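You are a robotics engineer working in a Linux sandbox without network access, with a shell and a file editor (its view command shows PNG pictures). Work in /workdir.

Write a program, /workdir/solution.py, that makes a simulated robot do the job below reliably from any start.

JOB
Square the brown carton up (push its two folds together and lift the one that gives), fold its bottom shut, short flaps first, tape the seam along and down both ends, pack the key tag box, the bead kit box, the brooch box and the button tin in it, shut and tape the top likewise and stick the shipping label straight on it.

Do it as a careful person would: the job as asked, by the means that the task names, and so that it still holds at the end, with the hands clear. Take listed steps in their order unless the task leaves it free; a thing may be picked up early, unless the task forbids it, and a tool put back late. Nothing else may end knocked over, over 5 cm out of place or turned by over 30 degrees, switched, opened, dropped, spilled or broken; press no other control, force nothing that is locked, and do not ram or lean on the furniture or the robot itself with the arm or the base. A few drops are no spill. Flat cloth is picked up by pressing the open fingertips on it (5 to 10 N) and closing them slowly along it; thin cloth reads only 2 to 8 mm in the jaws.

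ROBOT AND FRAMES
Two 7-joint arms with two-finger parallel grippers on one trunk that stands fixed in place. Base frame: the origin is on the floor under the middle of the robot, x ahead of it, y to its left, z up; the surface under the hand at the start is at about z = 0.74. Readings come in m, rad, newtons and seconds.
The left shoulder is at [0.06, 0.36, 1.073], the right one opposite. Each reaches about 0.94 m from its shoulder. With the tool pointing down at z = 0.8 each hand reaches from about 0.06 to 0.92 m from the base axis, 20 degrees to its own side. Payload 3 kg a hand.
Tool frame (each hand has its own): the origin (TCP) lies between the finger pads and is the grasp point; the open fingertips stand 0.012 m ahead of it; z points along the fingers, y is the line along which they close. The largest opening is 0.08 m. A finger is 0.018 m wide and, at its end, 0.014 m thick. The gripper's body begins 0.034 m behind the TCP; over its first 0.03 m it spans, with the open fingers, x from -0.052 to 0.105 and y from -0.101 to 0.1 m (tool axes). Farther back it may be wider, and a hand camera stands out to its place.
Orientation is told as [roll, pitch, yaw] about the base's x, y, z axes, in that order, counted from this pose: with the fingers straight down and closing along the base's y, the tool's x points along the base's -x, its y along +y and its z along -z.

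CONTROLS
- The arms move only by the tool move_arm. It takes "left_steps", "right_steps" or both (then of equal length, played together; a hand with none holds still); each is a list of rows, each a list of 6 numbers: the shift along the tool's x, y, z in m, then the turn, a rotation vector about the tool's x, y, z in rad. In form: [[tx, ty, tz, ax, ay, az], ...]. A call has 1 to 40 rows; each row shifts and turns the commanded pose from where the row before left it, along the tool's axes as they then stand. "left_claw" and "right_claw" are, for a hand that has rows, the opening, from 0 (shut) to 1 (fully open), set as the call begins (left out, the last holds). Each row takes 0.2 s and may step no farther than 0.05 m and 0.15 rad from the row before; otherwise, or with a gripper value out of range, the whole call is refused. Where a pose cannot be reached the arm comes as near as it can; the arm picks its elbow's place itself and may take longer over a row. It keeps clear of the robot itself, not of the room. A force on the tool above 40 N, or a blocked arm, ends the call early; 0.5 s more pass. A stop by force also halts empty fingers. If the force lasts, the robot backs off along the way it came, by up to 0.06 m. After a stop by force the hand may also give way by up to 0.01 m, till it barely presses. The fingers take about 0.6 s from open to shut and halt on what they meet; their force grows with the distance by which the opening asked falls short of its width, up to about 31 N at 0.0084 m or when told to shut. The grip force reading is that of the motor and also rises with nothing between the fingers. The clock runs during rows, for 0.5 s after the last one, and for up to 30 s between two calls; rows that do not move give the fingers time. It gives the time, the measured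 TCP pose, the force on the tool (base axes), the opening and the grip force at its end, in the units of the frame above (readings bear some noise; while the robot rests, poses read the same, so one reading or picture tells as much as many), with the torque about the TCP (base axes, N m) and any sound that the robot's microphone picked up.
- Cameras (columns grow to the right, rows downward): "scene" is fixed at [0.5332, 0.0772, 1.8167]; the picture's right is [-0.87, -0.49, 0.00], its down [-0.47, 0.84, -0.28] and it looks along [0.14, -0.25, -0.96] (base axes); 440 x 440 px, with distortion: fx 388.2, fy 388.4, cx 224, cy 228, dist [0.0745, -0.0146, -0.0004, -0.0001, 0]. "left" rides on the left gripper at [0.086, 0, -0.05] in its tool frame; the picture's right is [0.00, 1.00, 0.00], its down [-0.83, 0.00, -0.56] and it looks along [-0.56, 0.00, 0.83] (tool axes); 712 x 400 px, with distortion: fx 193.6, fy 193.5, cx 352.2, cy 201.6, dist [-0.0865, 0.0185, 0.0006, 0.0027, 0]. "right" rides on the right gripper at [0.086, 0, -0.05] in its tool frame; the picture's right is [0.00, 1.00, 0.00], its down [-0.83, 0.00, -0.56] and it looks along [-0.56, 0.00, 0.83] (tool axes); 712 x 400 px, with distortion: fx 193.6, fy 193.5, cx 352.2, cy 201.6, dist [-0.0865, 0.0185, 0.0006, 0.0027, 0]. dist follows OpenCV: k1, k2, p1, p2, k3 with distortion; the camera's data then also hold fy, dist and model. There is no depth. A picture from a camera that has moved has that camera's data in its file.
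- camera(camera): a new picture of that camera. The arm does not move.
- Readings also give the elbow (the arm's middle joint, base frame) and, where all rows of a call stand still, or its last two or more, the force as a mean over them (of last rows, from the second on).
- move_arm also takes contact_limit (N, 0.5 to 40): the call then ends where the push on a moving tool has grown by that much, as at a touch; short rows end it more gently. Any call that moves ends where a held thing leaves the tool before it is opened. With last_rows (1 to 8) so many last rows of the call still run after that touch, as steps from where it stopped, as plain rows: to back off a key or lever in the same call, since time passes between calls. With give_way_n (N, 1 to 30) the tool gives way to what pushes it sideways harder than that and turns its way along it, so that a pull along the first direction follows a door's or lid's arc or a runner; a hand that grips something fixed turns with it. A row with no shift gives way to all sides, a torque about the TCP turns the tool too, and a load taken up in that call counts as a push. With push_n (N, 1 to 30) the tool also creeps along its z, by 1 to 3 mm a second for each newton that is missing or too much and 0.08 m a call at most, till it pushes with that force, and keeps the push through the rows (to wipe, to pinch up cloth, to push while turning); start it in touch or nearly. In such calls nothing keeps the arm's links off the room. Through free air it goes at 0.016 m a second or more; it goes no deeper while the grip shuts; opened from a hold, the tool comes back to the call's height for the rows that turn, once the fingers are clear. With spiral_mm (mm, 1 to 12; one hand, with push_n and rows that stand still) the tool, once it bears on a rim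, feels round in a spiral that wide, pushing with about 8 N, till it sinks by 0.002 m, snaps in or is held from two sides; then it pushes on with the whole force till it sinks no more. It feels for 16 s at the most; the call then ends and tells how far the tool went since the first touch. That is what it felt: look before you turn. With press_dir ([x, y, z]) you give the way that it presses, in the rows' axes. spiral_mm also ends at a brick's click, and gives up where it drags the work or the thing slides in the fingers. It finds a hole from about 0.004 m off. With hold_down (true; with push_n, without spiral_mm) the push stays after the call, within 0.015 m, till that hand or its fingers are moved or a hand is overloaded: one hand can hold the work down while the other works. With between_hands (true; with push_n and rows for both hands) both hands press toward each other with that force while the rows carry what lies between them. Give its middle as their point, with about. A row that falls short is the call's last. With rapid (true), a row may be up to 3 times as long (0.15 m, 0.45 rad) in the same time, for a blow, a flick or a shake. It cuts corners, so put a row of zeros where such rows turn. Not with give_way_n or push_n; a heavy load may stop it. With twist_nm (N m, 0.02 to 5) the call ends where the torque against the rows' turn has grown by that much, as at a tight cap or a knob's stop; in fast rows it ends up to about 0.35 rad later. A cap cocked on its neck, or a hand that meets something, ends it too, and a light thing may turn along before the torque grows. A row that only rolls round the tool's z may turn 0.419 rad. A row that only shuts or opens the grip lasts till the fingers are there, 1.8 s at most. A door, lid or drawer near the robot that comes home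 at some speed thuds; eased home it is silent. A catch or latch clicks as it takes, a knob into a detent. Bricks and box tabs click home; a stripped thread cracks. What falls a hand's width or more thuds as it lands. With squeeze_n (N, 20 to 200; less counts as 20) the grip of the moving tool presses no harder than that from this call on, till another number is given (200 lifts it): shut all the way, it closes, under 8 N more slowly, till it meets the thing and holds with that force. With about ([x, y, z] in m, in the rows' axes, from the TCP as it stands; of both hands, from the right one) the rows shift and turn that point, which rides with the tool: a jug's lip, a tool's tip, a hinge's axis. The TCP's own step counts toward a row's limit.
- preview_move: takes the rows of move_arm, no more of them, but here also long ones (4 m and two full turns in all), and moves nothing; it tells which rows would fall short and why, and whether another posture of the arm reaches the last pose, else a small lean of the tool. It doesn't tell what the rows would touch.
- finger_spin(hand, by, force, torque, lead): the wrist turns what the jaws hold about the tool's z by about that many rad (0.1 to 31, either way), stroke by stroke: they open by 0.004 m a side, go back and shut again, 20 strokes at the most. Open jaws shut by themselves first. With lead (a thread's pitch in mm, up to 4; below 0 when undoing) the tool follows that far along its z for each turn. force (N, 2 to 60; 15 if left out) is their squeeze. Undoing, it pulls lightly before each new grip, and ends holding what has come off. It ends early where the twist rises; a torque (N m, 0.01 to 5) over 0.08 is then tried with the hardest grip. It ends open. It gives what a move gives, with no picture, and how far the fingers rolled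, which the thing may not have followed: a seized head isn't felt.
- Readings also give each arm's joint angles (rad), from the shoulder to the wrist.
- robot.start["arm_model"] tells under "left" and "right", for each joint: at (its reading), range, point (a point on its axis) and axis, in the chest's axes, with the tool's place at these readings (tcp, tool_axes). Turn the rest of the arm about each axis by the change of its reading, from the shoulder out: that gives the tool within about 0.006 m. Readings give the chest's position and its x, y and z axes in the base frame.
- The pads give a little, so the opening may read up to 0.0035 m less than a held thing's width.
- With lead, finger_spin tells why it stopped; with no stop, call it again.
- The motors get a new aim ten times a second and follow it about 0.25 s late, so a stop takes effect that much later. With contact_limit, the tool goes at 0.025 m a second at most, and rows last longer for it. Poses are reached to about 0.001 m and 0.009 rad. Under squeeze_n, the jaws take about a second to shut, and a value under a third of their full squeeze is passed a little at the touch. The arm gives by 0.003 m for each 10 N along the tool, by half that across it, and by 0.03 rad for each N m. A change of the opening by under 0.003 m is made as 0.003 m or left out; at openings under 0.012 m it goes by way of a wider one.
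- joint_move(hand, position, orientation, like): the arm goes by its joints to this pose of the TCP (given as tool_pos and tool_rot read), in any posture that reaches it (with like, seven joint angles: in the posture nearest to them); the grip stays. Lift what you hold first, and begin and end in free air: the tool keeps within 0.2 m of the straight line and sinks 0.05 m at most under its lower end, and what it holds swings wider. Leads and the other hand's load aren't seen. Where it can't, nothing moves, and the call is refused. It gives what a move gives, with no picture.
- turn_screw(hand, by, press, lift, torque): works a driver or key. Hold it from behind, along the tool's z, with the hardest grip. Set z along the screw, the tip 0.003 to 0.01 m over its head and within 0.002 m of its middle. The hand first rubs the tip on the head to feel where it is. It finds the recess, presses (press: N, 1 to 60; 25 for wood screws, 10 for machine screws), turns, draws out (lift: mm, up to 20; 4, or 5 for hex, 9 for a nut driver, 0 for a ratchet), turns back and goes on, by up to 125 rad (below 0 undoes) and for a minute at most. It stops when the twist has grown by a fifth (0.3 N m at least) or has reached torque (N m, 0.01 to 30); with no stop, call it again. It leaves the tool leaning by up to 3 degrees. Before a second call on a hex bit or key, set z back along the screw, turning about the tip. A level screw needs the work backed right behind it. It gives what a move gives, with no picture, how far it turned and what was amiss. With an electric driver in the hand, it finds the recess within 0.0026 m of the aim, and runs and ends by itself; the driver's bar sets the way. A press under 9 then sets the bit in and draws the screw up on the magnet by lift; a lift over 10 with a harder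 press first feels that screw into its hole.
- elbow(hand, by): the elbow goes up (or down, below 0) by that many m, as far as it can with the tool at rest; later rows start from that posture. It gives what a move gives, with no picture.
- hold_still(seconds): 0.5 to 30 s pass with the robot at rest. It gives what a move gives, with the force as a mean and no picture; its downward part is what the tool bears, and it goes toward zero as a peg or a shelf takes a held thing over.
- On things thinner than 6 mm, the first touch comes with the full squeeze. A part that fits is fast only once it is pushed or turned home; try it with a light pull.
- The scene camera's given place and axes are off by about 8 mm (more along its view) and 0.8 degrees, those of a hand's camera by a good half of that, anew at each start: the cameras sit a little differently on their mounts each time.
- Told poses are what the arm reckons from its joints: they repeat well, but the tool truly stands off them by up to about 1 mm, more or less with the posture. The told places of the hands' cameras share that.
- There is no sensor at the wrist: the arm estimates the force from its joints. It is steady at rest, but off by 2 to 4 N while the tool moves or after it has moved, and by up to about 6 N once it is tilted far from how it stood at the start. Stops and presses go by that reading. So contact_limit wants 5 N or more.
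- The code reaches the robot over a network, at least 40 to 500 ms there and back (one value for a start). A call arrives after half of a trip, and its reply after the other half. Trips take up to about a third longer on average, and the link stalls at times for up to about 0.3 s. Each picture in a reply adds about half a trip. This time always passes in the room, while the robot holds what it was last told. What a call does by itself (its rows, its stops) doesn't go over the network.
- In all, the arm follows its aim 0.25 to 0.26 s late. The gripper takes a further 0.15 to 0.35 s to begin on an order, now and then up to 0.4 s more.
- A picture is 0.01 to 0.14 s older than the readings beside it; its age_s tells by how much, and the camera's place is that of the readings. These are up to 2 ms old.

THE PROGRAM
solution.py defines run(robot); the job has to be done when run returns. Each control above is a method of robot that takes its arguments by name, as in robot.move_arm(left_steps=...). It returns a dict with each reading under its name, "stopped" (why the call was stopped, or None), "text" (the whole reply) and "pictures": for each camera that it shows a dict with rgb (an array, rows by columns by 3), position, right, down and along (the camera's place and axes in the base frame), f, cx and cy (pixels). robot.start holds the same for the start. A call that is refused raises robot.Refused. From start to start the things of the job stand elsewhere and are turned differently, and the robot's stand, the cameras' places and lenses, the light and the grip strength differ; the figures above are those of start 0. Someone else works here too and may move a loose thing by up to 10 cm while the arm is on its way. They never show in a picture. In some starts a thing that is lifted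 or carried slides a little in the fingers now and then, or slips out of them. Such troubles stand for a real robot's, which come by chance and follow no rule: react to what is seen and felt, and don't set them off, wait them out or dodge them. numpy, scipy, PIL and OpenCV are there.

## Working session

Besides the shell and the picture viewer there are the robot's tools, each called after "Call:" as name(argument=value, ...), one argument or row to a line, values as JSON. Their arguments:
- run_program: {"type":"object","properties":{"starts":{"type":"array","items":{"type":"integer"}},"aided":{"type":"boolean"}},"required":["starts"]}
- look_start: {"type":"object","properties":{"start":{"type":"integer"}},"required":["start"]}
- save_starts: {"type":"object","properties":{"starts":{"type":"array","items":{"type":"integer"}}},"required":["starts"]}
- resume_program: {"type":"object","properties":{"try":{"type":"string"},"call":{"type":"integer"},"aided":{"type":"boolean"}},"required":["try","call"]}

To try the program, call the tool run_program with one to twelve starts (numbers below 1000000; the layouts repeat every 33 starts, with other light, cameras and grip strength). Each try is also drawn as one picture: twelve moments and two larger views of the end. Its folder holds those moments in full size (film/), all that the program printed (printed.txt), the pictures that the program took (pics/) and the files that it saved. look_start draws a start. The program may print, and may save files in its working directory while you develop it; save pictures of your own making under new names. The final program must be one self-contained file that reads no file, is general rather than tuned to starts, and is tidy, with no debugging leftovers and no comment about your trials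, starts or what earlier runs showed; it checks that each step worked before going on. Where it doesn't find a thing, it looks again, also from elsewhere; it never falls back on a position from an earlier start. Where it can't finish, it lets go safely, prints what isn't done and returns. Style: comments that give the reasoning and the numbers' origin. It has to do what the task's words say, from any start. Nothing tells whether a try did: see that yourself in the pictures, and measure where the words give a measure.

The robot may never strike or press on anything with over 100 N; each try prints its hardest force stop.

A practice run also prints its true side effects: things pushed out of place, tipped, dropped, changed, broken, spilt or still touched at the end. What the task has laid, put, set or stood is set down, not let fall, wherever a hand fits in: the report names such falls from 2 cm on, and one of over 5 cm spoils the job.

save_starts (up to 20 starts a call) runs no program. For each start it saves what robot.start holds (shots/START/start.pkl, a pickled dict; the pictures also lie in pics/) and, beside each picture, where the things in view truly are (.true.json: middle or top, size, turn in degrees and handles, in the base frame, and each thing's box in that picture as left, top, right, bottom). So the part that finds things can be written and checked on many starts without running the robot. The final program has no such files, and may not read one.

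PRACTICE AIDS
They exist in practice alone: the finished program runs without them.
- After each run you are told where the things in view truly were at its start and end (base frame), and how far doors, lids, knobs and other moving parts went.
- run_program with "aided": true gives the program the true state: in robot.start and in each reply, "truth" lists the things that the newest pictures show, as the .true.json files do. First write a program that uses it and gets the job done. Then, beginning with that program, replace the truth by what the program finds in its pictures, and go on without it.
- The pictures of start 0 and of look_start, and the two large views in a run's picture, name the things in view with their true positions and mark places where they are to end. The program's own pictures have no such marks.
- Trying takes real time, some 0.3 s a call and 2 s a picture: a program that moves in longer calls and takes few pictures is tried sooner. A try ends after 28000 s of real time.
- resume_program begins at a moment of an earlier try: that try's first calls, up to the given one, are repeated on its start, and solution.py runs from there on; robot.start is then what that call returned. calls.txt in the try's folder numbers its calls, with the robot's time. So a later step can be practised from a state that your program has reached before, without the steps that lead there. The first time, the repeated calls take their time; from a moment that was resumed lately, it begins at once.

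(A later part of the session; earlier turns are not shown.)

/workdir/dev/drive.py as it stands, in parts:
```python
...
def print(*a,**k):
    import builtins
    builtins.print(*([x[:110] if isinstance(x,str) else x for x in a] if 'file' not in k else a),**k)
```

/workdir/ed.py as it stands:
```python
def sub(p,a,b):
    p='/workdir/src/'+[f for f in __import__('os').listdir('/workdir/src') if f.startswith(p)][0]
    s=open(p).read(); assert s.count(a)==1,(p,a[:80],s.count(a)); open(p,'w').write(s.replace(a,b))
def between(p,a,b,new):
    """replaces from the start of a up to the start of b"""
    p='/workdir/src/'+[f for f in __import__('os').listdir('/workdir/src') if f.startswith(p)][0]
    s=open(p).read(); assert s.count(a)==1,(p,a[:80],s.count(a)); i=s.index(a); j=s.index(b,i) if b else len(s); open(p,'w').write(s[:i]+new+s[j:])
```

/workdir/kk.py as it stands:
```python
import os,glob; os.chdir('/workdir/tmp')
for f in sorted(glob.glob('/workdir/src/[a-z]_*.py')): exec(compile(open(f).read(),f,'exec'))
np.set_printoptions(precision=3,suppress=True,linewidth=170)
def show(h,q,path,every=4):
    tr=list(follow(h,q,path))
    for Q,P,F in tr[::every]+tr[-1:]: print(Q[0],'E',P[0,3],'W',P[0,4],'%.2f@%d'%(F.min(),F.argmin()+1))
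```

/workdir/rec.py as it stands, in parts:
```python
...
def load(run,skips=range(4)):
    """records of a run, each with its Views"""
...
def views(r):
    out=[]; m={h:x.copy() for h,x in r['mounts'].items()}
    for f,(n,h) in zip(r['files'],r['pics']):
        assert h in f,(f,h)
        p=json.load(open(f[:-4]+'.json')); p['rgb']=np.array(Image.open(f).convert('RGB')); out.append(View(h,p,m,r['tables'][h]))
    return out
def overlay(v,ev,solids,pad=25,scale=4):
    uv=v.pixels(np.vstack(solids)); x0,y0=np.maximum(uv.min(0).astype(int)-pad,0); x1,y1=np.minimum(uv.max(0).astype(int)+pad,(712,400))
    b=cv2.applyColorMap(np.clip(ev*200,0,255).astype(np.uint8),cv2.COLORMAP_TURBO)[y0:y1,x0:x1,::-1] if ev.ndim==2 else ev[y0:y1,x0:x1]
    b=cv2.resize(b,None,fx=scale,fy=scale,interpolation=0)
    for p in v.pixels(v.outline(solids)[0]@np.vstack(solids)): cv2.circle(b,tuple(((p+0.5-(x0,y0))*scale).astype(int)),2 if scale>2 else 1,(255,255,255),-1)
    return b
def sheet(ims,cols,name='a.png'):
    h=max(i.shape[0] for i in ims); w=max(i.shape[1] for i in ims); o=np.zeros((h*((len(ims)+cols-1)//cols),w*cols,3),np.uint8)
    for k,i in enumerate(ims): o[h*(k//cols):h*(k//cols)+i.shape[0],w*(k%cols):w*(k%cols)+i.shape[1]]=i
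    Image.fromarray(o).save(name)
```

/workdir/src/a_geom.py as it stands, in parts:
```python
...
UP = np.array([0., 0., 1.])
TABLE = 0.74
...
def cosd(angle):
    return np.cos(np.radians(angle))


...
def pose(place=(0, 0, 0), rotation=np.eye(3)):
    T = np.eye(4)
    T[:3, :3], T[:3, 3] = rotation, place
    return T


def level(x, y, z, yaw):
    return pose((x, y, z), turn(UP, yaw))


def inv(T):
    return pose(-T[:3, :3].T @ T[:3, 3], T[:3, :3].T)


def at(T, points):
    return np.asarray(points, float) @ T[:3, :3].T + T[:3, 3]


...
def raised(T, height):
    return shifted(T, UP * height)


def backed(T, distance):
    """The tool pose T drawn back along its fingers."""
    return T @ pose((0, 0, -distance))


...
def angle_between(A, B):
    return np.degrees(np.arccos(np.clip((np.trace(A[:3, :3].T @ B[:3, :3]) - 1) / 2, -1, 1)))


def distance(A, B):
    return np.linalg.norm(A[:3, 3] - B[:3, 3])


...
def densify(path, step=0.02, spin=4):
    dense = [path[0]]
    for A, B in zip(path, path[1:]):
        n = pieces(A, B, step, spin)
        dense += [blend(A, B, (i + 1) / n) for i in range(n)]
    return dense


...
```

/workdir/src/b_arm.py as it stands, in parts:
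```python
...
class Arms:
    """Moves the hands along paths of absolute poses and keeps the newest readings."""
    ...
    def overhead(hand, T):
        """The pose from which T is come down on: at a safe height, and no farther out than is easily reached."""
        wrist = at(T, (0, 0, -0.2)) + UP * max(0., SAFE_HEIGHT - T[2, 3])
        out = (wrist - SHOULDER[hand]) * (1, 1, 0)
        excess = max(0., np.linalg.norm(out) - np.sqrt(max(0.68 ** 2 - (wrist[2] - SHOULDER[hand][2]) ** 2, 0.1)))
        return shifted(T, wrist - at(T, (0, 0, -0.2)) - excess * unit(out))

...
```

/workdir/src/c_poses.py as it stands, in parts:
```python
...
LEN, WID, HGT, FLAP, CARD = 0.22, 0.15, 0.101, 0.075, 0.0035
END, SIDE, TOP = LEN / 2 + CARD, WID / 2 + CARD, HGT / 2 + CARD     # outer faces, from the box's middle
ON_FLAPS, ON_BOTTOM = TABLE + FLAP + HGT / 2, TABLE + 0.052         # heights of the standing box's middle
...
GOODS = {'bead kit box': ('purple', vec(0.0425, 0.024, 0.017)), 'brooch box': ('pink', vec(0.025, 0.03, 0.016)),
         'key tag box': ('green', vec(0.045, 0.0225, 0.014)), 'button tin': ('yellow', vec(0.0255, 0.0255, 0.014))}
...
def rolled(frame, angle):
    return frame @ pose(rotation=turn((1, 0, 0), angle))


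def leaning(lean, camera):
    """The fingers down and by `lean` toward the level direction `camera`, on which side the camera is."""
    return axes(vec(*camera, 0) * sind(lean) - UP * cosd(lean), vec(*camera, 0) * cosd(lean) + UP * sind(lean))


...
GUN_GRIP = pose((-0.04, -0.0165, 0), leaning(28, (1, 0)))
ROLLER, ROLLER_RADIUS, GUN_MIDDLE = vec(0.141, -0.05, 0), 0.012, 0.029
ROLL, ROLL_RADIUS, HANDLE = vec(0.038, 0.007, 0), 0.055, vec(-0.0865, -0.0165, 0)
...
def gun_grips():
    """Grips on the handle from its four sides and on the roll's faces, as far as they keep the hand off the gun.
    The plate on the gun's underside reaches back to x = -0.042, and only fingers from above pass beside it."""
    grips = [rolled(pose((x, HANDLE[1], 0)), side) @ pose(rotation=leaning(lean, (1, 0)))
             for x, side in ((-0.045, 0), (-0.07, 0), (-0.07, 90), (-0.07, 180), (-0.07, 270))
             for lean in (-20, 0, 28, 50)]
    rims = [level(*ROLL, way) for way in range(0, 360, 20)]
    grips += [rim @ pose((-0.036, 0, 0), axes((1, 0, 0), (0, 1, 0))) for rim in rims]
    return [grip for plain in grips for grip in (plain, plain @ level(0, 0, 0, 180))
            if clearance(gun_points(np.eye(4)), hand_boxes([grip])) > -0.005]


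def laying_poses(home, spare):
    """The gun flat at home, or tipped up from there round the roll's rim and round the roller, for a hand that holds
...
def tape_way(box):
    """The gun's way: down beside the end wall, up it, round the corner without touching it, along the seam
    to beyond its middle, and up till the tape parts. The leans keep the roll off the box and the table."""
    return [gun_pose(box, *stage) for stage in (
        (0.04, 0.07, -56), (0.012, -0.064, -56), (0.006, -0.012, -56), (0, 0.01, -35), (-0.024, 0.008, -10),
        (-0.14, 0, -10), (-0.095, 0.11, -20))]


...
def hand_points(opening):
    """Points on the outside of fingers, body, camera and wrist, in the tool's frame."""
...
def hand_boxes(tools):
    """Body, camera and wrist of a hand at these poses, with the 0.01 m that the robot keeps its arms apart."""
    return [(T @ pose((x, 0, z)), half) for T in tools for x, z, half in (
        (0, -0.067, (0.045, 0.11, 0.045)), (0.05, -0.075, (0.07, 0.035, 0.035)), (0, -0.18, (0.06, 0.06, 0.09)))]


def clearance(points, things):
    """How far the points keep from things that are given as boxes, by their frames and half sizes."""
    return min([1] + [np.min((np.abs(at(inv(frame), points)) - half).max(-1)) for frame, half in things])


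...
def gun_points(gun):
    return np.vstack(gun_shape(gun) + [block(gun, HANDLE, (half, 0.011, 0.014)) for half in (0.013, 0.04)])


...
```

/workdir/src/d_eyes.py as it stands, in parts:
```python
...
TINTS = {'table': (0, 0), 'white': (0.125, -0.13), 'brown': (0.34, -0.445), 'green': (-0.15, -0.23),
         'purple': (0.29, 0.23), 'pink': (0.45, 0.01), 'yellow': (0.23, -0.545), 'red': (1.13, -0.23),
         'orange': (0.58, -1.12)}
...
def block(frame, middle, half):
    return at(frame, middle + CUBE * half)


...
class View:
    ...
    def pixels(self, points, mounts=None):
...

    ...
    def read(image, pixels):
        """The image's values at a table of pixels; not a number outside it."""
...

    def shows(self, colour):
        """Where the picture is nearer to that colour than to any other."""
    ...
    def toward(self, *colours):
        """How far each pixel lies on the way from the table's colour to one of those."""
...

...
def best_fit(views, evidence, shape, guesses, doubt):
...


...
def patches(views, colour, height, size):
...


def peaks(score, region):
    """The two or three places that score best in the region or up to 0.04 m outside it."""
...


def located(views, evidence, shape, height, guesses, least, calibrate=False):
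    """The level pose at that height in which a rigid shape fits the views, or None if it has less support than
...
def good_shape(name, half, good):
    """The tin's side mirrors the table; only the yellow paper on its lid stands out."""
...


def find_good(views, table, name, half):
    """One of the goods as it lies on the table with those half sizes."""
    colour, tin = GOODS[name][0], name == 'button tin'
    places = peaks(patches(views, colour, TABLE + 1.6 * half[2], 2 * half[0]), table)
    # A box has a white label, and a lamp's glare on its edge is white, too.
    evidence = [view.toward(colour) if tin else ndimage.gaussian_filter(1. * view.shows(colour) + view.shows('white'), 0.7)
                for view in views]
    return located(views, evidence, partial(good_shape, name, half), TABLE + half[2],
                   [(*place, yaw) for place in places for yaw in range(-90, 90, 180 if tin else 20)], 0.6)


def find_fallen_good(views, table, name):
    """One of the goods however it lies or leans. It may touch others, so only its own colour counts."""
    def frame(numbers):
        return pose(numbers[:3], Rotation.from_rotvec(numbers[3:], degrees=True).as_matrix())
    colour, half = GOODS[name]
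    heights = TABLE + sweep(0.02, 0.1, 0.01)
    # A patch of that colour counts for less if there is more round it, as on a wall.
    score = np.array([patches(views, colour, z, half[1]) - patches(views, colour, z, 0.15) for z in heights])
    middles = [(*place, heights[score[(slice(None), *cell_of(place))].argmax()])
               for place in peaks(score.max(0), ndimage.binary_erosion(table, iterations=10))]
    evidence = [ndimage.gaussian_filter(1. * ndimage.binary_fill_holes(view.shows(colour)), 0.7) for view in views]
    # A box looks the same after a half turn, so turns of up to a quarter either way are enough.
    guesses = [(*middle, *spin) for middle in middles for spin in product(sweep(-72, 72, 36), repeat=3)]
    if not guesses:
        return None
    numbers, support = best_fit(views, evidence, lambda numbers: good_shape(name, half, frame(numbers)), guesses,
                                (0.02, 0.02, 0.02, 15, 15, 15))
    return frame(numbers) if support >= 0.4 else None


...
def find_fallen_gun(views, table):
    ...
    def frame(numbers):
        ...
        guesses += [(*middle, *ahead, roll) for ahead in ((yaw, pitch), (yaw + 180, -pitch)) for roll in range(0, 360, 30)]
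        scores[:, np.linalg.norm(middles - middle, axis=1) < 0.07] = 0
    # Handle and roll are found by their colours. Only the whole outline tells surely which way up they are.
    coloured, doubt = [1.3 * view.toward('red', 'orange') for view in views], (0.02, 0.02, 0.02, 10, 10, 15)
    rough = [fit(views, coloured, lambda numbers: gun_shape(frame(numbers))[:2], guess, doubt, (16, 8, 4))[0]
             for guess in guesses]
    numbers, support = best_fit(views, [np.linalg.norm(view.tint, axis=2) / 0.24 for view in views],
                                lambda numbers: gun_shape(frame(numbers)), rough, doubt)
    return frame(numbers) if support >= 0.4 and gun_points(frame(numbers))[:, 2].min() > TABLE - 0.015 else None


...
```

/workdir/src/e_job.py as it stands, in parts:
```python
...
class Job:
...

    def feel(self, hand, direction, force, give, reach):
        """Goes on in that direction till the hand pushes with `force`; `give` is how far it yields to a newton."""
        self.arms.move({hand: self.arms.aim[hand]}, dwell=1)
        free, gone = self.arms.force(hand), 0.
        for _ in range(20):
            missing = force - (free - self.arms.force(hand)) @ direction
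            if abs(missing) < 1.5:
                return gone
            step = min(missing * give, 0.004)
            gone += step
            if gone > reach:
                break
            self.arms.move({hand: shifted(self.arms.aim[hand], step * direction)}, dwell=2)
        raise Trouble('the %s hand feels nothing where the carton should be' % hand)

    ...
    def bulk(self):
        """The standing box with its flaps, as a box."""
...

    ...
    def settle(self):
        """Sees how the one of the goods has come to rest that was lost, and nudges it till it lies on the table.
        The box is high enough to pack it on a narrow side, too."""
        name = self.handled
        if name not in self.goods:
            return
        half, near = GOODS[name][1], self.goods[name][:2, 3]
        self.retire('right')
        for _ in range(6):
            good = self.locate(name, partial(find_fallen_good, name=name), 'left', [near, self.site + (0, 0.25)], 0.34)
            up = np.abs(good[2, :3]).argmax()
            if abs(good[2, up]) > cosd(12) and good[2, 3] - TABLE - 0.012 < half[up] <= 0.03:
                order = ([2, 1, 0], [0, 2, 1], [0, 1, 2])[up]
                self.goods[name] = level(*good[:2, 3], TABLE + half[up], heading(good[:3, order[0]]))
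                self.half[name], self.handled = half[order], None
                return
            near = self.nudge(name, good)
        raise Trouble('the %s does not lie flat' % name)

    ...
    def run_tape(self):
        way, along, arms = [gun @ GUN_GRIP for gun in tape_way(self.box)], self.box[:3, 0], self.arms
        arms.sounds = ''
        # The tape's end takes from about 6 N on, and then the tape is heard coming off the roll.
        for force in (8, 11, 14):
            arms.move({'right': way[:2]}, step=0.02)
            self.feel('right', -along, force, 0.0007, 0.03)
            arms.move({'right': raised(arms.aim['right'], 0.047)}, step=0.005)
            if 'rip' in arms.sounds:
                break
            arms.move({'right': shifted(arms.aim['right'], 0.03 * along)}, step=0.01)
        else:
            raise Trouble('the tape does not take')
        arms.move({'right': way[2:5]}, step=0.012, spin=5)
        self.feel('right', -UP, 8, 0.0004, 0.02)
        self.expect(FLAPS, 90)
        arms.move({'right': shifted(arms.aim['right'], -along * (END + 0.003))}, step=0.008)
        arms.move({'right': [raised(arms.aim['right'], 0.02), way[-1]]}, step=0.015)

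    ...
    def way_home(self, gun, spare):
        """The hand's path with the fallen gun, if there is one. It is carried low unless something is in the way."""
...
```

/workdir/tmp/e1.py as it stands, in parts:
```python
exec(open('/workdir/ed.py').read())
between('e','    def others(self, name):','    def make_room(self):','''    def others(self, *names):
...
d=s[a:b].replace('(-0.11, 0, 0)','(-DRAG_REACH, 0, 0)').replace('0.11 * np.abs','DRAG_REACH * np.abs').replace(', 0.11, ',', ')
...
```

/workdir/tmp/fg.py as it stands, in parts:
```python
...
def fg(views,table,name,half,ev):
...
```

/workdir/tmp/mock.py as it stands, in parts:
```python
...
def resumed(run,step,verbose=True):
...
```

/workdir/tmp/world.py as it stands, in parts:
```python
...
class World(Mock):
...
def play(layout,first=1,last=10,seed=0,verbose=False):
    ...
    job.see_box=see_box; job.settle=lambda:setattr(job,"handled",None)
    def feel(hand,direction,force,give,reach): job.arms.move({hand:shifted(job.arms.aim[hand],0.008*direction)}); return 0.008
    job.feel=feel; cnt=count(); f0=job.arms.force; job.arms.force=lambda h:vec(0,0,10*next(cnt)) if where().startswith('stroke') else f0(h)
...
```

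```bash
cd /workdir; cat > tmp/t3.py <<'EOF'
exec(open('/workdir/rec.py').read())
ims=[]
R=[r for r in load('133_start9') if r['name']=='find_fallen_good']
for r in R[:2]:
    t=r['truth']['brooch box']; G=level(*t['centre'],t['yaw']+90)
    for v,f in zip(views(r),r['files']):
        im=np.array(Image.open(f).convert('RGB')); S=[block(G,0,GOODS['brooch box'][1])]
        cls=np.argmax([v.shows(n) for n in TINTS],0)/7
        try: ims+=[overlay(v,im,S,scale=3),overlay(v,cls,S,scale=3)]
        except Exception as e: print(e)
        p=v.pixels(at(G,[(0.023,0,0.016),(0,0.028,0.016),(-0.025,0,0),(0.025,0,0),(0,0.03,0),(0,-0.03,0)])).round().astype(int)
        print([np.round(v.tint[y,x],2) for x,y in p if 0<=y<400 and 0<=x<712])
sheet(ims,6)
EOF
cd tmp; python3 t3.py
```

```text
[array([ 0.39, -0.04], dtype=float32), array([ 0.28, -0.05], dtype=float32), array([ 0.14, -0.15], dtype=float32), array([0.46, 0.03], dtype=float32), array([ 0.28, -0.07], dtype=float32), array([ 0.27, -0.04], dtype=float32)]
[array([ 0.39, -0.05], dtype=float32), array([ 0.2 , -0.07], dtype=float32), array([ 0.18, -0.13], dtype=float32), array([0.45, 0.02], dtype=float32), array([ 0.15, -0.15], dtype=float32), array([0.46, 0.01], dtype=float32)]
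[array([ 0.33, -0.06], dtype=float32), array([ 0.19, -0.07], dtype=float32), array([0.29, 0.01], dtype=float32), array([ 0.21, -0.13], dtype=float32), array([ 0.15, -0.16], dtype=float32), array([0.46, 0.01], dtype=float32)]
[array([ 0.29, -0.08], dtype=float32), array([ 0.24, -0.1 ], dtype=float32), array([ 0.2 , -0.12], dtype=float32), array([0.44, 0.04], dtype=float32), array([0.42, 0.03], dtype=float32), array([ 0.37, -0.03], dtype=float32)]
OpenCV(4.12.0) /io/opencv/modules/imgproc/src/resize.cpp:4208: error: (-215:Assertion failed) !ssize.empty() in function 'resize'

[]
OpenCV(4.12.0) /io/opencv/modules/imgproc/src/resize.cpp:4208: error: (-215:Assertion failed) !ssize.empty() in function 'resize'

[]
```

View /workdir/tmp/a.png

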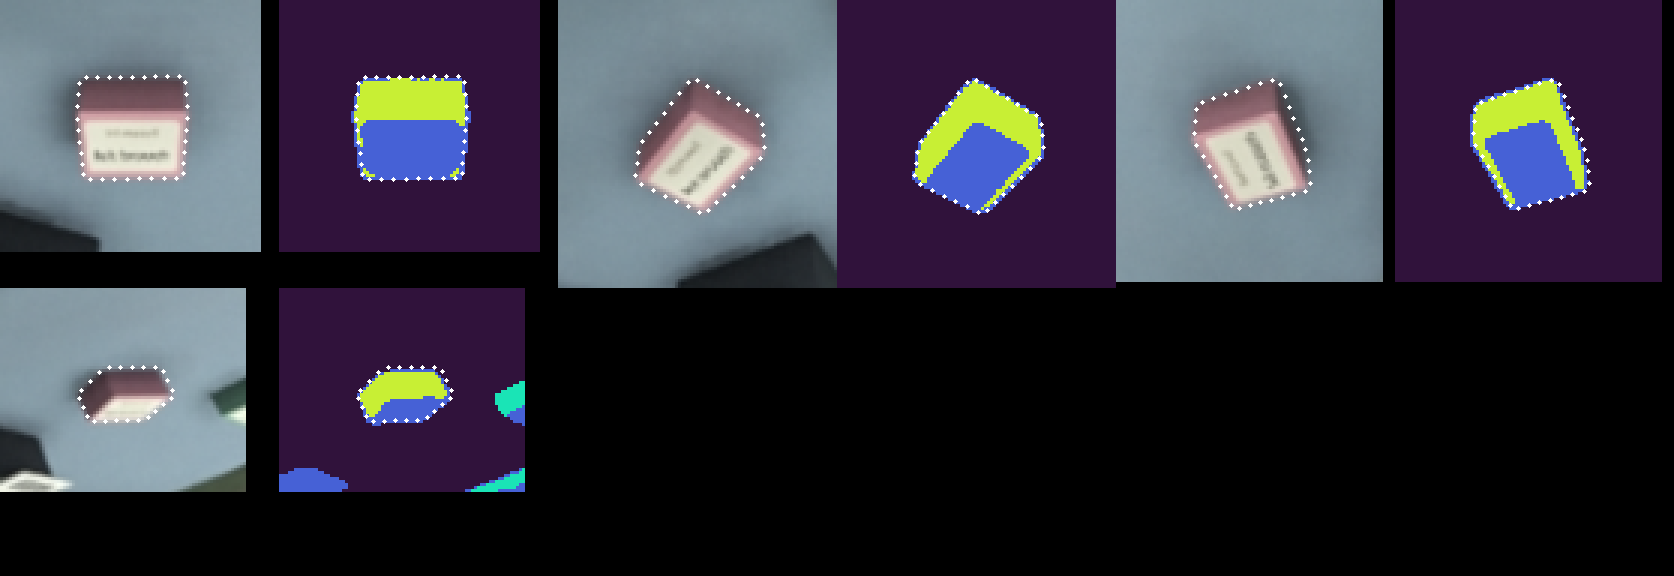

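```bash
cd /workdir; grep -B32 "feels nothing" runs/133_start28/log.txt | head -18 | cut -c1-200 | sed 's/ q\[[^]]*\]//g'; grep -A26 "feels nothing" runs/133_start28/log.txt | grep SEE | cut -c1-160;  cat > tmp/t4.py <<'EOF'
exec(open('/workdir/kk.py').read())
box=level(0.61,-0.1,ON_BOTTOM,-54)
G=tape_way(box)[1]; T=G@GUN_GRIP; print(G[:3,3]-T[:3,3], at(G,ROLLER)-T[:3,3])
EOF
python3 tmp/t4.py; grep -h -A9 "INHAND.*before" runs/133_start28/log.txt | cut -c1-110 | head -34
```

```text
#569 t1259  L [0.538 -0 0.823] F[0.4 0.5 -0.5] w0.0597 R [0.698 -0.216 0.837] F[-0.8 0 0.3] w0.0599 
#570 t1260  L [0.535 0.003 0.892] F[0.5 1.1 0.5] w0.0597 R [0.701 -0.22 0.906] F[1.1 -0.5 0.2] w0.0599 
#571 t1264  R [0.616 -0.293 1.106] F[0.9 0.2 0.3] w0.0599 
#572 t1266  L [0.515 0.04 1.106] F[-0.1 -1.1 -0.2] w0.0597 
#573 t1267  L [0.515 0.04 1.107] F[0 -0.8 -0.2] w0.0797 R [0.616 -0.292 1.107] F[0.5 0.1 0.3] w0.0799 
  SEE#575 box at [0.62 -0.108 -53.981] skew -2 flaps [86 86 44 38] e -0.3 -1.5 -0.9 s0.61 true z0.792 [89 92 45 37] walls [90 90 90]
#576 t1268  R [0.616 -0.292 1.107] F[0.5 0.2 0.2] w0.0799 
#577 t1274 joint_move R [0.715 -0.613 1.1] F[-0.4 -0.4 1.2] w0.0799 
#578 t1275  L [0.516 0.04 1.107] F[1.4 0.1 1.3] w0.0797 
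#579 t1279 joint_move L [0.567 -0.034 1.1] F[-1.1 -0.3 0.4] w0.0797 
#580 t1281  L [0.566 -0.034 0.931] F[-1.2 -0.8 1.5] w0.0797 
#581 t1284  L [0.567 -0.034 0.861] F[-0.3 0.7 13] w0.0799 
#582 t1286  R [0.715 -0.614 1.1] F[-0.4 0.7 -0.5] w0.0799 
#583 t1288  R [0.788 -0.651 0.94] F[-0.6 -0.6 -1.7] w0.0799 
  SEE#584 gun at [0.814 -0.618 31.864] e -0.9 -1.0 0.9 s0.85
#585 t1291  R [0.765 -0.668 0.821] F[-0.6 -0.5 0] w0.0799 
#586 t1293  R [0.789 -0.654 0.77] F[-0.5 -0.2 2.1] w0.0799 
#587 t1294  R [0.789 -0.653 0.77] F[-0.7 -0.5 2.5] w0.0219 
  SEE#619 box at [0.612 -0.096 -54.651] skew -2 flaps [85 88 51 39] e -0.0 -1.4 -1.1 s0.61 true z0.792 [89 92 51 38] walls [90 90 90]
[-0.014  0.019 -0.036] [-0.099  0.137 -0.073]
  INHAND#223 before [1.4 0.6 -0.7] tilt 90 told 90.1
#224 t493  R [0.801 -0.358 0.941] F[-1.2 2.4 -4.3] w0.0219 q[0.08 0.76 -0.38 1.61 1.77 1.34 -1.24] 
#225 t494  R [0.801 -0.357 0.941] F[-1.1 2.7 -4.5] w0.0219 q[0.08 0.76 -0.38 1.61 1.77 1.34 -1.24] 
#226 t496  R [0.798 -0.354 0.941] F[-1.1 2.3 -4.8] w0.0219 q[0.09 0.75 -0.38 1.63 1.77 1.34 -1.25] 
#227 t497  R [0.796 -0.351 0.941] F[-1.5 2.3 -4.5] w0.0219 q[0.09 0.74 -0.38 1.64 1.77 1.33 -1.25] 
#228 t498  R [0.793 -0.348 0.94] F[-1.2 1.6 -4.1] w0.0219 q[0.1 0.74 -0.37 1.65 1.77 1.33 -1.26] 
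#229 t499  R [0.792 -0.347 0.941] F[1.4 -2.2 -3.7] w0.0219 q[0.1 0.72 -0.38 1.66 1.77 1.32 -1.27] 
#230 t501  R [0.791 -0.347 0.94] F[2.2 -3.3 -3.4] w0.0219 q[0.1 0.72 -0.38 1.67 1.77 1.31 -1.28] 
#231 t503  R [0.791 -0.346 0.987] F[0.8 -3 -6.8] w0.0219 q[0.12 0.64 -0.38 1.69 1.73 1.3 -1.22] >> heard: rip,
#232 t508  R [0.715 -0.245 1.111] F[-1.6 1.1 -5] w0.0219 q[0.49 0.11 -0.38 2.06 1.64 0.58 -1.73] 
--
  INHAND#310 before [1.7 0.2 -1] tilt 90 told 90.3
#311 t672  R [0.807 -0.353 0.941] F[-1.6 1.9 -5] w0.0219 q[0.08 0.78 -0.38 1.58 1.76 1.35 -1.23] 
#312 t673  R [0.806 -0.352 0.94] F[-1.3 2.2 -4] w0.0219 q[0.09 0.78 -0.38 1.58 1.76 1.35 -1.23] 
#313 t674  R [0.804 -0.349 0.94] F[-1.2 1.5 -4.5] w0.0219 q[0.09 0.77 -0.38 1.6 1.76 1.34 -1.24] 
#314 t676  R [0.801 -0.346 0.941] F[-1.1 1.4 -4.3] w0.0219 q[0.1 0.76 -0.38 1.61 1.76 1.34 -1.24] 
#315 t677  R [0.8 -0.344 0.941] F[0.3 -0.7 -3.7] w0.0219 q[0.1 0.75 -0.38 1.62 1.76 1.33 -1.25] 
#316 t678  R [0.798 -0.344 0.942] F[2.3 -3.2 -3.4] w0.0219 q[0.1 0.74 -0.38 1.63 1.77 1.32 -1.26] 
#317 t679  R [0.798 -0.344 0.942] F[2.6 -3.2 -3.7] w0.0219 q[0.11 0.74 -0.38 1.64 1.77 1.32 -1.26] 
#318 t682  R [0.797 -0.342 0.988] F[2.9 -1.9 -5.8] w0.0221 q[0.12 0.66 -0.39 1.66 1.72 1.31 -1.2] >> heard: ri
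#319 t686  R [0.72 -0.241 1.111] F[-0.9 2.7 -5.6] w0.0219 q[0.46 0.12 -0.35 2.04 1.61 0.59 -1.71] 
--
  INHAND#590 before [1 -0.1 -0.7] tilt 90 told 90.3
#591 t1308  R [0.8 -0.356 0.867] F[-1.7 0.9 -5.1] w0.0219 q[0.34 1.03 -0.73 1.59 2.09 1.55 -1.26] 
#592 t1309  R [0.8 -0.356 0.868] F[-1.5 1.2 -5.2] w0.0219 q[0.34 1.03 -0.73 1.59 2.09 1.55 -1.26] 
#593 t1310  R [0.798 -0.353 0.867] F[-1.5 1.4 -5.2] w0.0219 q[0.35 1.02 -0.73 1.6 2.09 1.54 -1.27] 
#594 t1311  R [0.796 -0.349 0.867] F[-1.2 1.1 -5.1] w0.0219 q[0.36 1.01 -0.73 1.61 2.09 1.54 -1.27] 
#595 t1312  R [0.793 -0.347 0.868] F[-0.5 -0.3 -5] w0.0219 q[0.36 1 -0.73 1.63 2.09 1.54 -1.28] 
#596 t1314  R [0.792 -0.346 0.868] F[1.3 -3.3 -4.8] w0.0219 q[0.37 1 -0.73 1.64 2.09 1.53 -1.29] >> heard: rip
#597 t1315  R [0.79 -0.343 0.868] F[0.9 -2.6 -4.5] w0.0219 q[0.38 1 -0.73 1.65 2.09 1.53 -1.29] 
#598 t1316  R [0.789 -0.341 0.867] F[0.9 -2 -4.2] w0.0219 q[0.38 0.99 -0.73 1.65 2.09 1.53 -1.3] 
#599 t1318  R [0.788 -0.338 0.868] F[1.1 -2.1 -4.1] w0.0219 q[0.39 0.98 -0.73 1.66 2.09 1.52 -1.3] 
--
  INHAND#633 before [1.2 -0.3 -1.6] tilt 90 told 90.3
```

```bash
cd /workdir; cat > tmp/ff.py <<'EOF'
import os; os.environ['OMP_NUM_THREADS']=os.environ['OPENBLAS_NUM_THREADS']='1'
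exec(open('/workdir/rec.py').read())
cv2.setNumThreads(1)
SUP=[0]
_fit=fit
def fit(*a,**k):
    r=_fit(*a,**k); SUP[0]=r[1]; return r
def one(run):
    out=[]
    try: R=load(run)
    except Exception as e: return []
    n=0
    for k,r in enumerate(R):
        if r['name']!='find_fallen_good': continue
        table,name=r['args']; t=r['truth'].get(name)
        if t is None or t['tilt']>150 and 'tin' in name: continue
        n+=1
        if n>(5 if '133' in run else 14): break
        try: V=views(r)
        except Exception: continue
        F=find_fallen_good(V,table,name)
        def txt(F): return 'NONE' if F is None else 'e%.0f z%s'%(1000*np.linalg.norm(F[:3,3]-t['centre']),np.round(np.degrees(np.arccos(abs(F[2,2])))))
        out.append('%s %d %s tilt %d | old %s | new %s s%.2f'%(run,k,name,t['tilt'],txt(r['res']),txt(F),SUP[0]))
    return out
if __name__=='__main__':
    from multiprocessing import Pool
    runs=[d.split('/')[-1] for p in sys.argv[1:] for d in sorted(glob.glob('/workdir/runs/%s_*'%p))]
    for o in Pool(2).imap(one,runs):
        for l in o: print(l,flush=True)
EOF
python3 - <<'EOF'
exec(open('/workdir/ed.py').read())
between('d','def find_good(','def find_fallen_good(','''def good_evidence(views, name):
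    """Where the views show one of the goods. A box has a white label, and a lamp's glare on its edge is white, too."""
    return [ndimage.gaussian_filter(1. * view.shows(GOODS[name][0]) + view.shows('white') * (name != 'button tin'), 0.7)
            for view in views]


def find_good(views, table, name, half):
    """One of the goods as it lies on the table with those half sizes."""
    places = peaks(patches(views, GOODS[name][0], TABLE + 1.6 * half[2], 2 * half[0]), table)
    return located(views, good_evidence(views, name), partial(good_shape, name, half), TABLE + half[2],
                   [(*place, yaw) for place in places for yaw in range(-90, 90, 180 if name == 'button tin' else 20)], 0.6)


''')
sub('d',"""    evidence = [ndimage.gaussian_filter(1. * ndimage.binary_fill_holes(view.shows(colour)), 0.7) for view in views]
""","")
sub('d',"""best_fit(views, evidence, lambda numbers: good_shape(name, half, frame(numbers)), guesses,
                                (0.02, 0.02, 0.02, 15, 15, 15))""","""best_fit(views, good_evidence(views, name), lambda numbers: good_shape(name, half, frame(numbers)),
                                guesses, (0.02, 0.02, 0.02, 15, 15, 15))""")
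sub('d','''"""One of the goods however it lies or leans. It may touch others, so only its own colour counts."""''','''"""One of the goods however it lies or leans."""''')
EOF
cd tmp; time timeout 560 python3 ff.py 127 128 129 130 133
```

```text
127_start14 0 brooch box tilt 90 | old e1 z86.0 | new e2 z89.0 s0.90
127_start14 1 brooch box tilt 90 | old e2 z89.0 | new e2 z89.0 s0.97
127_start14 2 brooch box tilt 90 | old e2 z89.0 | new e2 z90.0 s0.96
127_start14 3 brooch box tilt 90 | old e2 z90.0 | new e2 z90.0 s0.94
127_start14 4 brooch box tilt 90 | old e1 z90.0 | new e2 z90.0 s0.80
127_start14 5 brooch box tilt 90 | old e2 z90.0 | new e4 z89.0 s0.75
128_start14 0 brooch box tilt 90 | old e1 z86.0 | new e2 z88.0 s0.90
128_start14 2 bead kit box tilt 32 | old e4 z34.0 | new e2 z29.0 s0.79
128_start14 3 bead kit box tilt 23 | old e3 z20.0 | new e2 z20.0 s0.86
128_start14 6 key tag box tilt 180 | old e3 z3.0 | new e3 z3.0 s0.95
128_start14 7 key tag box tilt 180 | old e2 z2.0 | new e2 z2.0 s0.98
128_start14 9 bead kit box tilt 33 | old e3 z32.0 | new e3 z32.0 s0.89
128_start14 10 bead kit box tilt 33 | old e3 z35.0 | new e3 z36.0 s0.88
128_start14 11 bead kit box tilt 23 | old e2 z23.0 | new e2 z23.0 s0.87
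128_start14 12 bead kit box tilt 0 | old e3 z2.0 | new e2 z2.0 s0.88
128_start14 14 brooch box tilt 93 | old e2 z88.0 | new e3 z84.0 s0.91
128_start14 15 brooch box tilt 134 | old e2 z46.0 | new e3 z42.0 s0.97
128_start14 16 brooch box tilt 180 | old e2 z3.0 | new e2 z1.0 s0.78
128_start14 18 button tin tilt 0 | old e73 z57.0 | new e73 z57.0 s0.94
128_start14 19 button tin tilt 0 | old e2 z6.0 | new e2 z6.0 s0.91
129_start14 61 bead kit box tilt 0 | old e3 z2.0 | new e3 z2.0 s0.77
129_start16 10 brooch box tilt 0 | old e1 z4.0 | new e1 z1.0 s0.96
129_start8 8 button tin tilt 0 | old e3 z7.0 | new e3 z7.0 s0.82
130_start13 64 key tag box tilt 0 | old e2 z3.0 | new e2 z5.0 s0.86
130_start20 8 button tin tilt 0 | old e3 z10.0 | new e3 z10.0 s0.79
130_start21 14 key tag box tilt 0 | old e488 z40.0 | new e603 z38.0 s0.44
130_start21 15 key tag box tilt 0 | old e48 z29.0 | new e4 z6.0 s0.83
130_start21 16 key tag box tilt 0 | old e522 z14.0 | new NONE s0.38
130_start21 17 key tag box tilt 0 | old e56 z27.0 | new e4 z3.0 s0.79
130_start21 18 key tag box tilt 0 | old e556 z22.0 | new e534 z40.0 s0.41
130_start21 19 key tag box tilt 0 | old e61 z26.0 | new e4 z4.0 s0.71
130_start21 20 key tag box tilt 0 | old e488 z39.0 | new e600 z36.0 s0.40
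130_start21 21 key tag box tilt 0 | old e42 z24.0 | new e1 z2.0 s0.79
130_start21 22 key tag box tilt 0 | old e515 z11.0 | new NONE s0.26
130_start21 23 key tag box tilt 0 | old e58 z27.0 | new e3 z3.0 s0.83
130_start21 24 key tag box tilt 0 | old e534 z40.0 | new e533 z39.0 s0.47
130_start21 25 key tag box tilt 0 | old e53 z27.0 | new e5 z3.0 s0.81
130_start25 52 bead kit box tilt 0 | old e1 z4.0 | new e3 z11.0 s0.84
130_start28 8 button tin tilt 0 | old e3 z6.0 | new e3 z6.0 s0.97
130_start28 11 button tin tilt 0 | old e2 z6.0 | new e2 z6.0 s0.96
130_start30 10 brooch box tilt 0 | old e2 z2.0 | new e2 z3.0 s0.87
130_start30 12 brooch box tilt 0 | old e2 z7.0 | new e3 z1.0 s0.89
130_start30 14 brooch box tilt 0 | old e2 z2.0 | new e3 z1.0 s0.91
130_start31 8 button tin tilt 0 | old e5 z11.0 | new e5 z11.0 s0.76
130_start4 64 button tin tilt 0 | old e3 z8.0 | new e3 z8.0 s0.88
130_start4 69 button tin tilt 0 | old e5 z9.0 | new e5 z10.0 s0.82
130_start4 70 button tin tilt 0 | old e3 z9.0 | new e3 z9.0 s0.79
133_start19 71 brooch box tilt 0 | old e5 z8.0 | new e2 z3.0 s1.00
133_start27 8 button tin tilt 0 | old e3 z8.0 | new e3 z8.0 s0.86
133_start27 78 brooch box tilt 0 | old e5 z1.0 | new e4 z2.0 s0.93
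133_start27 79 brooch box tilt 0 | old e2 z2.0 | new e2 z4.0 s0.87
133_start27 80 brooch box tilt 0 | old e2 z2.0 | new e2 z2.0 s1.00
133_start30 10 brooch box tilt 0 | old e2 z1.0 | new e2 z1.0 s1.00
133_start30 11 brooch box tilt 0 | old e1 z3.0 | new e2 z1.0 s0.98
133_start9 9 brooch box tilt 0 | old e518 z18.0 | new e3 z1.0 s0.93
133_start9 10 brooch box tilt 0 | old e24 z24.0 | new e42 z11.0 s0.95
133_start9 11 brooch box tilt 0 | old e510 z17.0 | new e2 z2.0 s0.93
133_start9 12 brooch box tilt 0 | old e32 z23.0 | new e29 z9.0 s1.00
133_start9 13 brooch box tilt 0 | old e505 z20.0 | new e3 z2.0 s0.94
real	2m44.438s
user	4m57.346s
sys	0m1.631s
```

```bash
cd /workdir; python3 - <<'EOF'
exec(open('/workdir/ed.py').read())
sub('d',"return frame(numbers) if support >= 0.4 else None","return frame(numbers) if support >= 0.55 else None")
sub('e',"abs(good[2, up]) > cosd(12)","abs(good[2, up]) > cosd(15)")
sub('e','''    def feel(self, hand, direction, force, give, reach):
        """Goes on in that direction till the hand pushes with `force`; `give` is how far it yields to a newton."""
''','''    def feel(self, hand, direction, force, give, reach, sound=None):
        """Goes on in that direction till the hand pushes with `force`, or till the sound is heard, and gives how far
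        that was. `give` is how far the hand yields to a newton."""
''')
sub('e',"if abs(missing) < 1.5:","if abs(missing) < 1.5 or sound and sound in self.arms.sounds:")
sub('e',"self.feel('right', -along, force, 0.0007, 0.03)","self.feel('right', -along, force, 0.0007, 0.03, 'rip')")
sub('e',"'the %s hand feels nothing where the carton should be' % hand","'the %s hand does not feel what it should press on' % hand")
EOF
sed -i 's/def feel(hand,direction,force,give,reach)/def feel(hand,direction,force,give,reach,sound=None)/' tmp/world.py
cat > tmp/fgt.py <<'EOF'
exec(open('/workdir/tmp/fg.py').read().split("def one(")[0])
def one(run):
    out=[]
    try: R=load(run); table=pickle.load(open('/workdir/runs/%s/state_01.pkl'%run,'rb'))['job']['table']
    except Exception as e: return []
    for k,r in enumerate(R):
        if r['name']!='find_good': continue
        a=r['args'][0]; name=a[0]
        if name!='button tin' or name not in r['truth'] or len(a)<2: continue
        t=r['truth'][name]; V=views(r); F=find_good(V,table,name,a[1])
        e=lambda F: np.nan if F is None else 1000*np.linalg.norm(F[:2,3]-t['centre'][:2])
        out.append((len(V),e(r['res']),e(F),SUP[0]*len(V)**0.25))
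    return out
if __name__=='__main__':
    from multiprocessing import Pool
    runs=[d.split('/')[-1] for p in sys.argv[1:] for d in sorted(glob.glob('/workdir/runs/%s_*'%p))]
    A=np.array(sum(Pool(2).map(one,runs,1),[]))
    for m in (A[:,0]<3,A[:,0]>=3): print(m.sum(),np.isnan(A[m]).sum(0),'\n',np.nanpercentile(A[m],[0,10,50,90,100],axis=0))
EOF
cd tmp; python3 fgt.py 121 129 130 133; cat > wh.py <<'EOF'
exec(open('/workdir/tmp/mock.py').read())
job=resumed('133_start21',5,False); job.box=level(0.616,-0.111,ON_FLAPS,-51); job.gun=level(0.842,-0.465,0.769,12.5)
spare = level(job.front + 0.2, -0.48, TABLE + GUN_MIDDLE, -90); print(job.front,job.leaflet)
def G(x,y,z,*ypr): return pose((x,y,z),Rotation.from_euler('ZYX',ypr,degrees=True).as_matrix())
_e=job.arms.ease; E=[]
def ease(*a,**k):
    r=_e(*a,**k); E.append(round(r,2)); return r
job.arms.ease=ease
for g in (G(0.882,-0.431,0.785,136,-21,-92),G(0.782,-0.469,0.764,106,-4,178),G(0.694,-0.486,0.764,118,-3,177),G(0.665,-0.472,0.766,146,0,178),G(0.773,-0.499,0.765,144,-3,177)):
    E.clear(); t0=time.time(); p=job.way_home(g,spare); print(p is not None,len(E),sorted(E)[::-1][:12],'%.0fs'%(time.time()-t0))
    print('   gun to box',clearance(gun_points(g),[(raised(job.box, -FLAP), (END, SIDE, TOP + FLAP))]))
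EOF
python3 wh.py
```

```text
50 [0 0 1 0] 
 [[1.    0.173 0.344 0.458]
 [1.    0.671 0.672 1.   ]
 [1.    1.556 1.463 1.   ]
 [1.    2.32  2.052 1.   ]
 [1.    2.825 2.429 1.   ]]
26 [0 0 1 0] 
 [[8.    0.232 0.138 0.508]
 [8.    0.384 0.449 0.883]
 [8.    1.137 1.059 1.291]
 [8.    1.974 1.969 1.508]
 [8.    2.22  2.221 1.604]]
0.515 [(array([[ 0.966,  0.   ,  0.259,  1.242],
       [ 0.   ,  1.   ,  0.   , -0.265],
       [-0.259,  0.   ,  0.966,  0.894],
       [ 0.   ,  0.   ,  0.   ,  1.   ]]), (0.15, np.float64(0.1050000000000001), 0.25))]
False 156 [np.float64(-1.09), np.float64(-1.09), np.float64(-2.59), np.float64(-5.11), np.float64(-9.0), np.float64(-9.0), np.float64(-9.0), np.float64(-9.0), np.float64(-9.0), np.float64(-9.0), np.float64(-9.0), np.float64(-9.0)] 19s
   gun to box 0.17510779620082623
False 0 [] 0s
   gun to box 0.10680998390777978
False 0 [] 0s
   gun to box 0.10539385648844322
False 6 [np.float64(-9.0), np.float64(-9.0), np.float64(-9.0), np.float64(-9.0), np.float64(-9.0), np.float64(-9.0)] 1s
   gun to box 0.10566090901147422
False 0 [] 0s
   gun to box 0.14991385733039458
```

```bash
cd /workdir/tmp; cat > wh.py <<'EOF'
exec(open('/workdir/tmp/mock.py').read())
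job=self=resumed('133_start21',5,False); job.box=level(0.616,-0.111,ON_FLAPS,-51); job.gun=level(0.842,-0.465,0.769,12.5)
spare = level(job.front + 0.2, -0.48, TABLE + GUN_MIDDLE, -90)
def G(x,y,z,*ypr): return pose((x,y,z),Rotation.from_euler('ZYX',ypr,degrees=True).as_matrix())
things = self.leaflet + [(raised(self.box, -FLAP), (END, SIDE, TOP + FLAP)), (pose(), (2, 2, TABLE))]
def room(tools,things=things): return clearance(np.vstack([at(T, hand_points(0.08)) for T in tools]), things)
for gun in (G(0.782,-0.469,0.764,106,-4,178),G(0.694,-0.486,0.764,118,-3,177),G(0.665,-0.472,0.766,146,0,178)):
    def descent(grip): return hand_boxes(densify([Arms.overhead('right', backed(gun @ grip, 0.08)), backed(gun @ grip, 0.08)]))
    grips = [grip for grip in gun_grips() if clearance(gun_points(gun), descent(grip)) > 0]
    ok=[g for g in grips if room([backed(gun@g,b) for b in (0,0.06)])>0.003]
    print('gun low',gun_points(gun)[:,2].min(),len(gun_grips()),len(grips),len(ok))
    for grip in ok:
        txt=''
        for k,laid in enumerate(laying_poses(self.gun,spare)):
            if not((laid @ grip)[2, 2] < 0 and room([backed(laid @ grip, back) for back in (0, 0.06)]) > 0.003): continue
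            for height in (max(gun[2, 3], laid[2, 3]) + 0.04, 1.02):
                way = [pose((*place[:2, 3], height), T[:3, :3]) for place, T in ((gun, gun), (spare, gun), (spare, laid), (laid, laid))]
                path = [backed(gun @ grip, 0.08)] + [T @ grip for T in [gun, *way, laid]] + [backed(laid @ grip, 0.06)]
                fr=[min(room(densify(path[2:-2]),[t]), clearance(np.vstack([gun_points(T) for T in densify(way)]), [t])) for t in things]
                txt+=' | %d %.2f %s e%.2f'%(k,height,np.round(fr,3),self.arms.ease('right', path, [self.bulk()]))
        print(np.round(grip[:3,3],3),np.round((gun@grip)[:3,2],2),'e0 %.2f'%self.arms.ease('right',[backed(gun@grip,0.08),gun@grip],[self.bulk()]),txt[:300])
EOF
python3 wh.py
```

```text
gun low 0.7376905417563959 30 16 0
gun low 0.7373550996477074 30 18 0
gun low 0.7368526788749293 30 23 1
[-0.07  -0.016  0.   ] [-0.37  0.29 -0.88] e0 -1.17  | 1 0.81 [0.183 0.07  0.039] e-9.00 | 1 1.02 [0.238 0.106 0.25 ] e-9.00 | 15 0.85 [0.208 0.025 0.026] e-9.00 | 15 1.02 [0.251 0.067 0.192] e-9.00 | 16 0.86 [0.21  0.053 0.022] e-9.00 | 16 1.02 [0.251 0.076 0.18 ] e-9.00
```

```bash
cd /workdir; python3 - <<'EOF'
exec(open('/workdir/ed.py').read())
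between('d','def good_evidence(','def find_good(','''def good_evidence(views, name):
    """Where the views show one of the goods. A box has a white label, and a lamp's glare on its edge is white, too."""
    colour = GOODS[name][0]
    return [view.toward(colour) * ~view.shows('brown') if name == 'button tin'
            else ndimage.gaussian_filter(1. * view.shows(colour) + view.shows('white'), 0.7) for view in views]


''')
sub('d',"""    return frame(numbers) if support >= 0.4 and gun_points(frame(numbers))[:, 2].min() > TABLE - 0.015 else None""",
"""    sunk = TABLE - gun_points(frame(numbers))[:, 2].min()
    return raised(frame(numbers), max(sunk, 0)) if support >= 0.4 and sunk < 0.015 else None""")
sub('c',"""    grips = [rolled(pose((x, HANDLE[1], 0)), side) @ pose(rotation=leaning(lean, (1, 0)))""","""    grips = [rolled(pose((x, HANDLE[1], 0)), side) @ pose(0.003 * UP, leaning(lean, (1, 0)))""")
EOF
cd tmp; python3 fgt.py 121 129 130 133; cat > wh2.py <<'EOF'
import os; os.environ['OMP_NUM_THREADS']=os.environ['OPENBLAS_NUM_THREADS']='1'
exec(open('/workdir/tmp/mock.py').read())
def G(x,y,z,*ypr):
    g=pose((x,y,z),Rotation.from_euler('ZYX',ypr,degrees=True).as_matrix()); return raised(g,TABLE-gun_points(g)[:,2].min())
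def one(a):
    run,kind,place=a
    job=resumed(run,5,False); job.box=level(*job.site,ON_FLAPS,-53); job.missed=[]
    spare = level(job.front + 0.2, -0.48, TABLE + GUN_MIDDLE, -90); out=''
    t0=time.time()
    for yaw in range(0,360,30):
        g=G(*(spare[:2,3]+place),0.77,yaw,*{'flat':(0,0),'over':(-4,177),'edgeA':(-21,-92),'edgeB':(-21,92)}[kind])
        p=job.way_home(g,spare)
        if p is None: out+=' -'
        else:
            L=p[-2]@inv(p[1])@g; out+=' H' if distance(L,job.gun)<0.08 and angle_between(L,job.gun)<70 else ' e' if L[2,2]>-0.9 else ' o'
    return '%s %-6s %s %s %.0fs'%(run,kind,place,out,time.time()-t0)
if __name__=='__main__':
    from multiprocessing import Pool
    for r in Pool(2).imap(one,[(run,k,p) for run in sys.argv[1].split(',') for k in sys.argv[2].split(',') for p in ((0,0),(0.07,0))]): print(r,flush=True)
EOF
timeout 500 python3 wh2.py 133_start21,133_start27 flat,over
```

```text
50 [0 0 0 0] 
 [[1.    0.173 0.183 0.688]
 [1.    0.671 0.567 0.938]
 [1.    1.556 1.53  0.99 ]
 [1.    2.32  2.291 1.   ]
 [1.    2.825 2.825 1.   ]]
26 [0 0 0 0] 
 [[8.    0.232 0.244 0.662]
 [8.    0.384 0.609 0.705]
 [8.    1.137 1.486 0.901]
 [8.    1.974 2.305 1.318]
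 [8.    2.22  2.93  1.465]]
133_start21 flat   (0, 0)  H H H H H H H H H H H H 5s
133_start21 flat   (0.07, 0)  H H H H H H H H H H H H 6s
133_start21 over   (0, 0)  o o e e o o o o o o o e 8s
133_start21 over   (0.07, 0)  o o e e o - - - - o o o 10s
133_start27 flat   (0, 0)  H H H H H H H H H H H H 5s
133_start27 flat   (0.07, 0)  H H H H H H H H H H H H 5s
133_start27 over   (0, 0)  o o e e e e e e e o e o 6s
133_start27 over   (0.07, 0)  o o o e e o o o e o e o 7s
```

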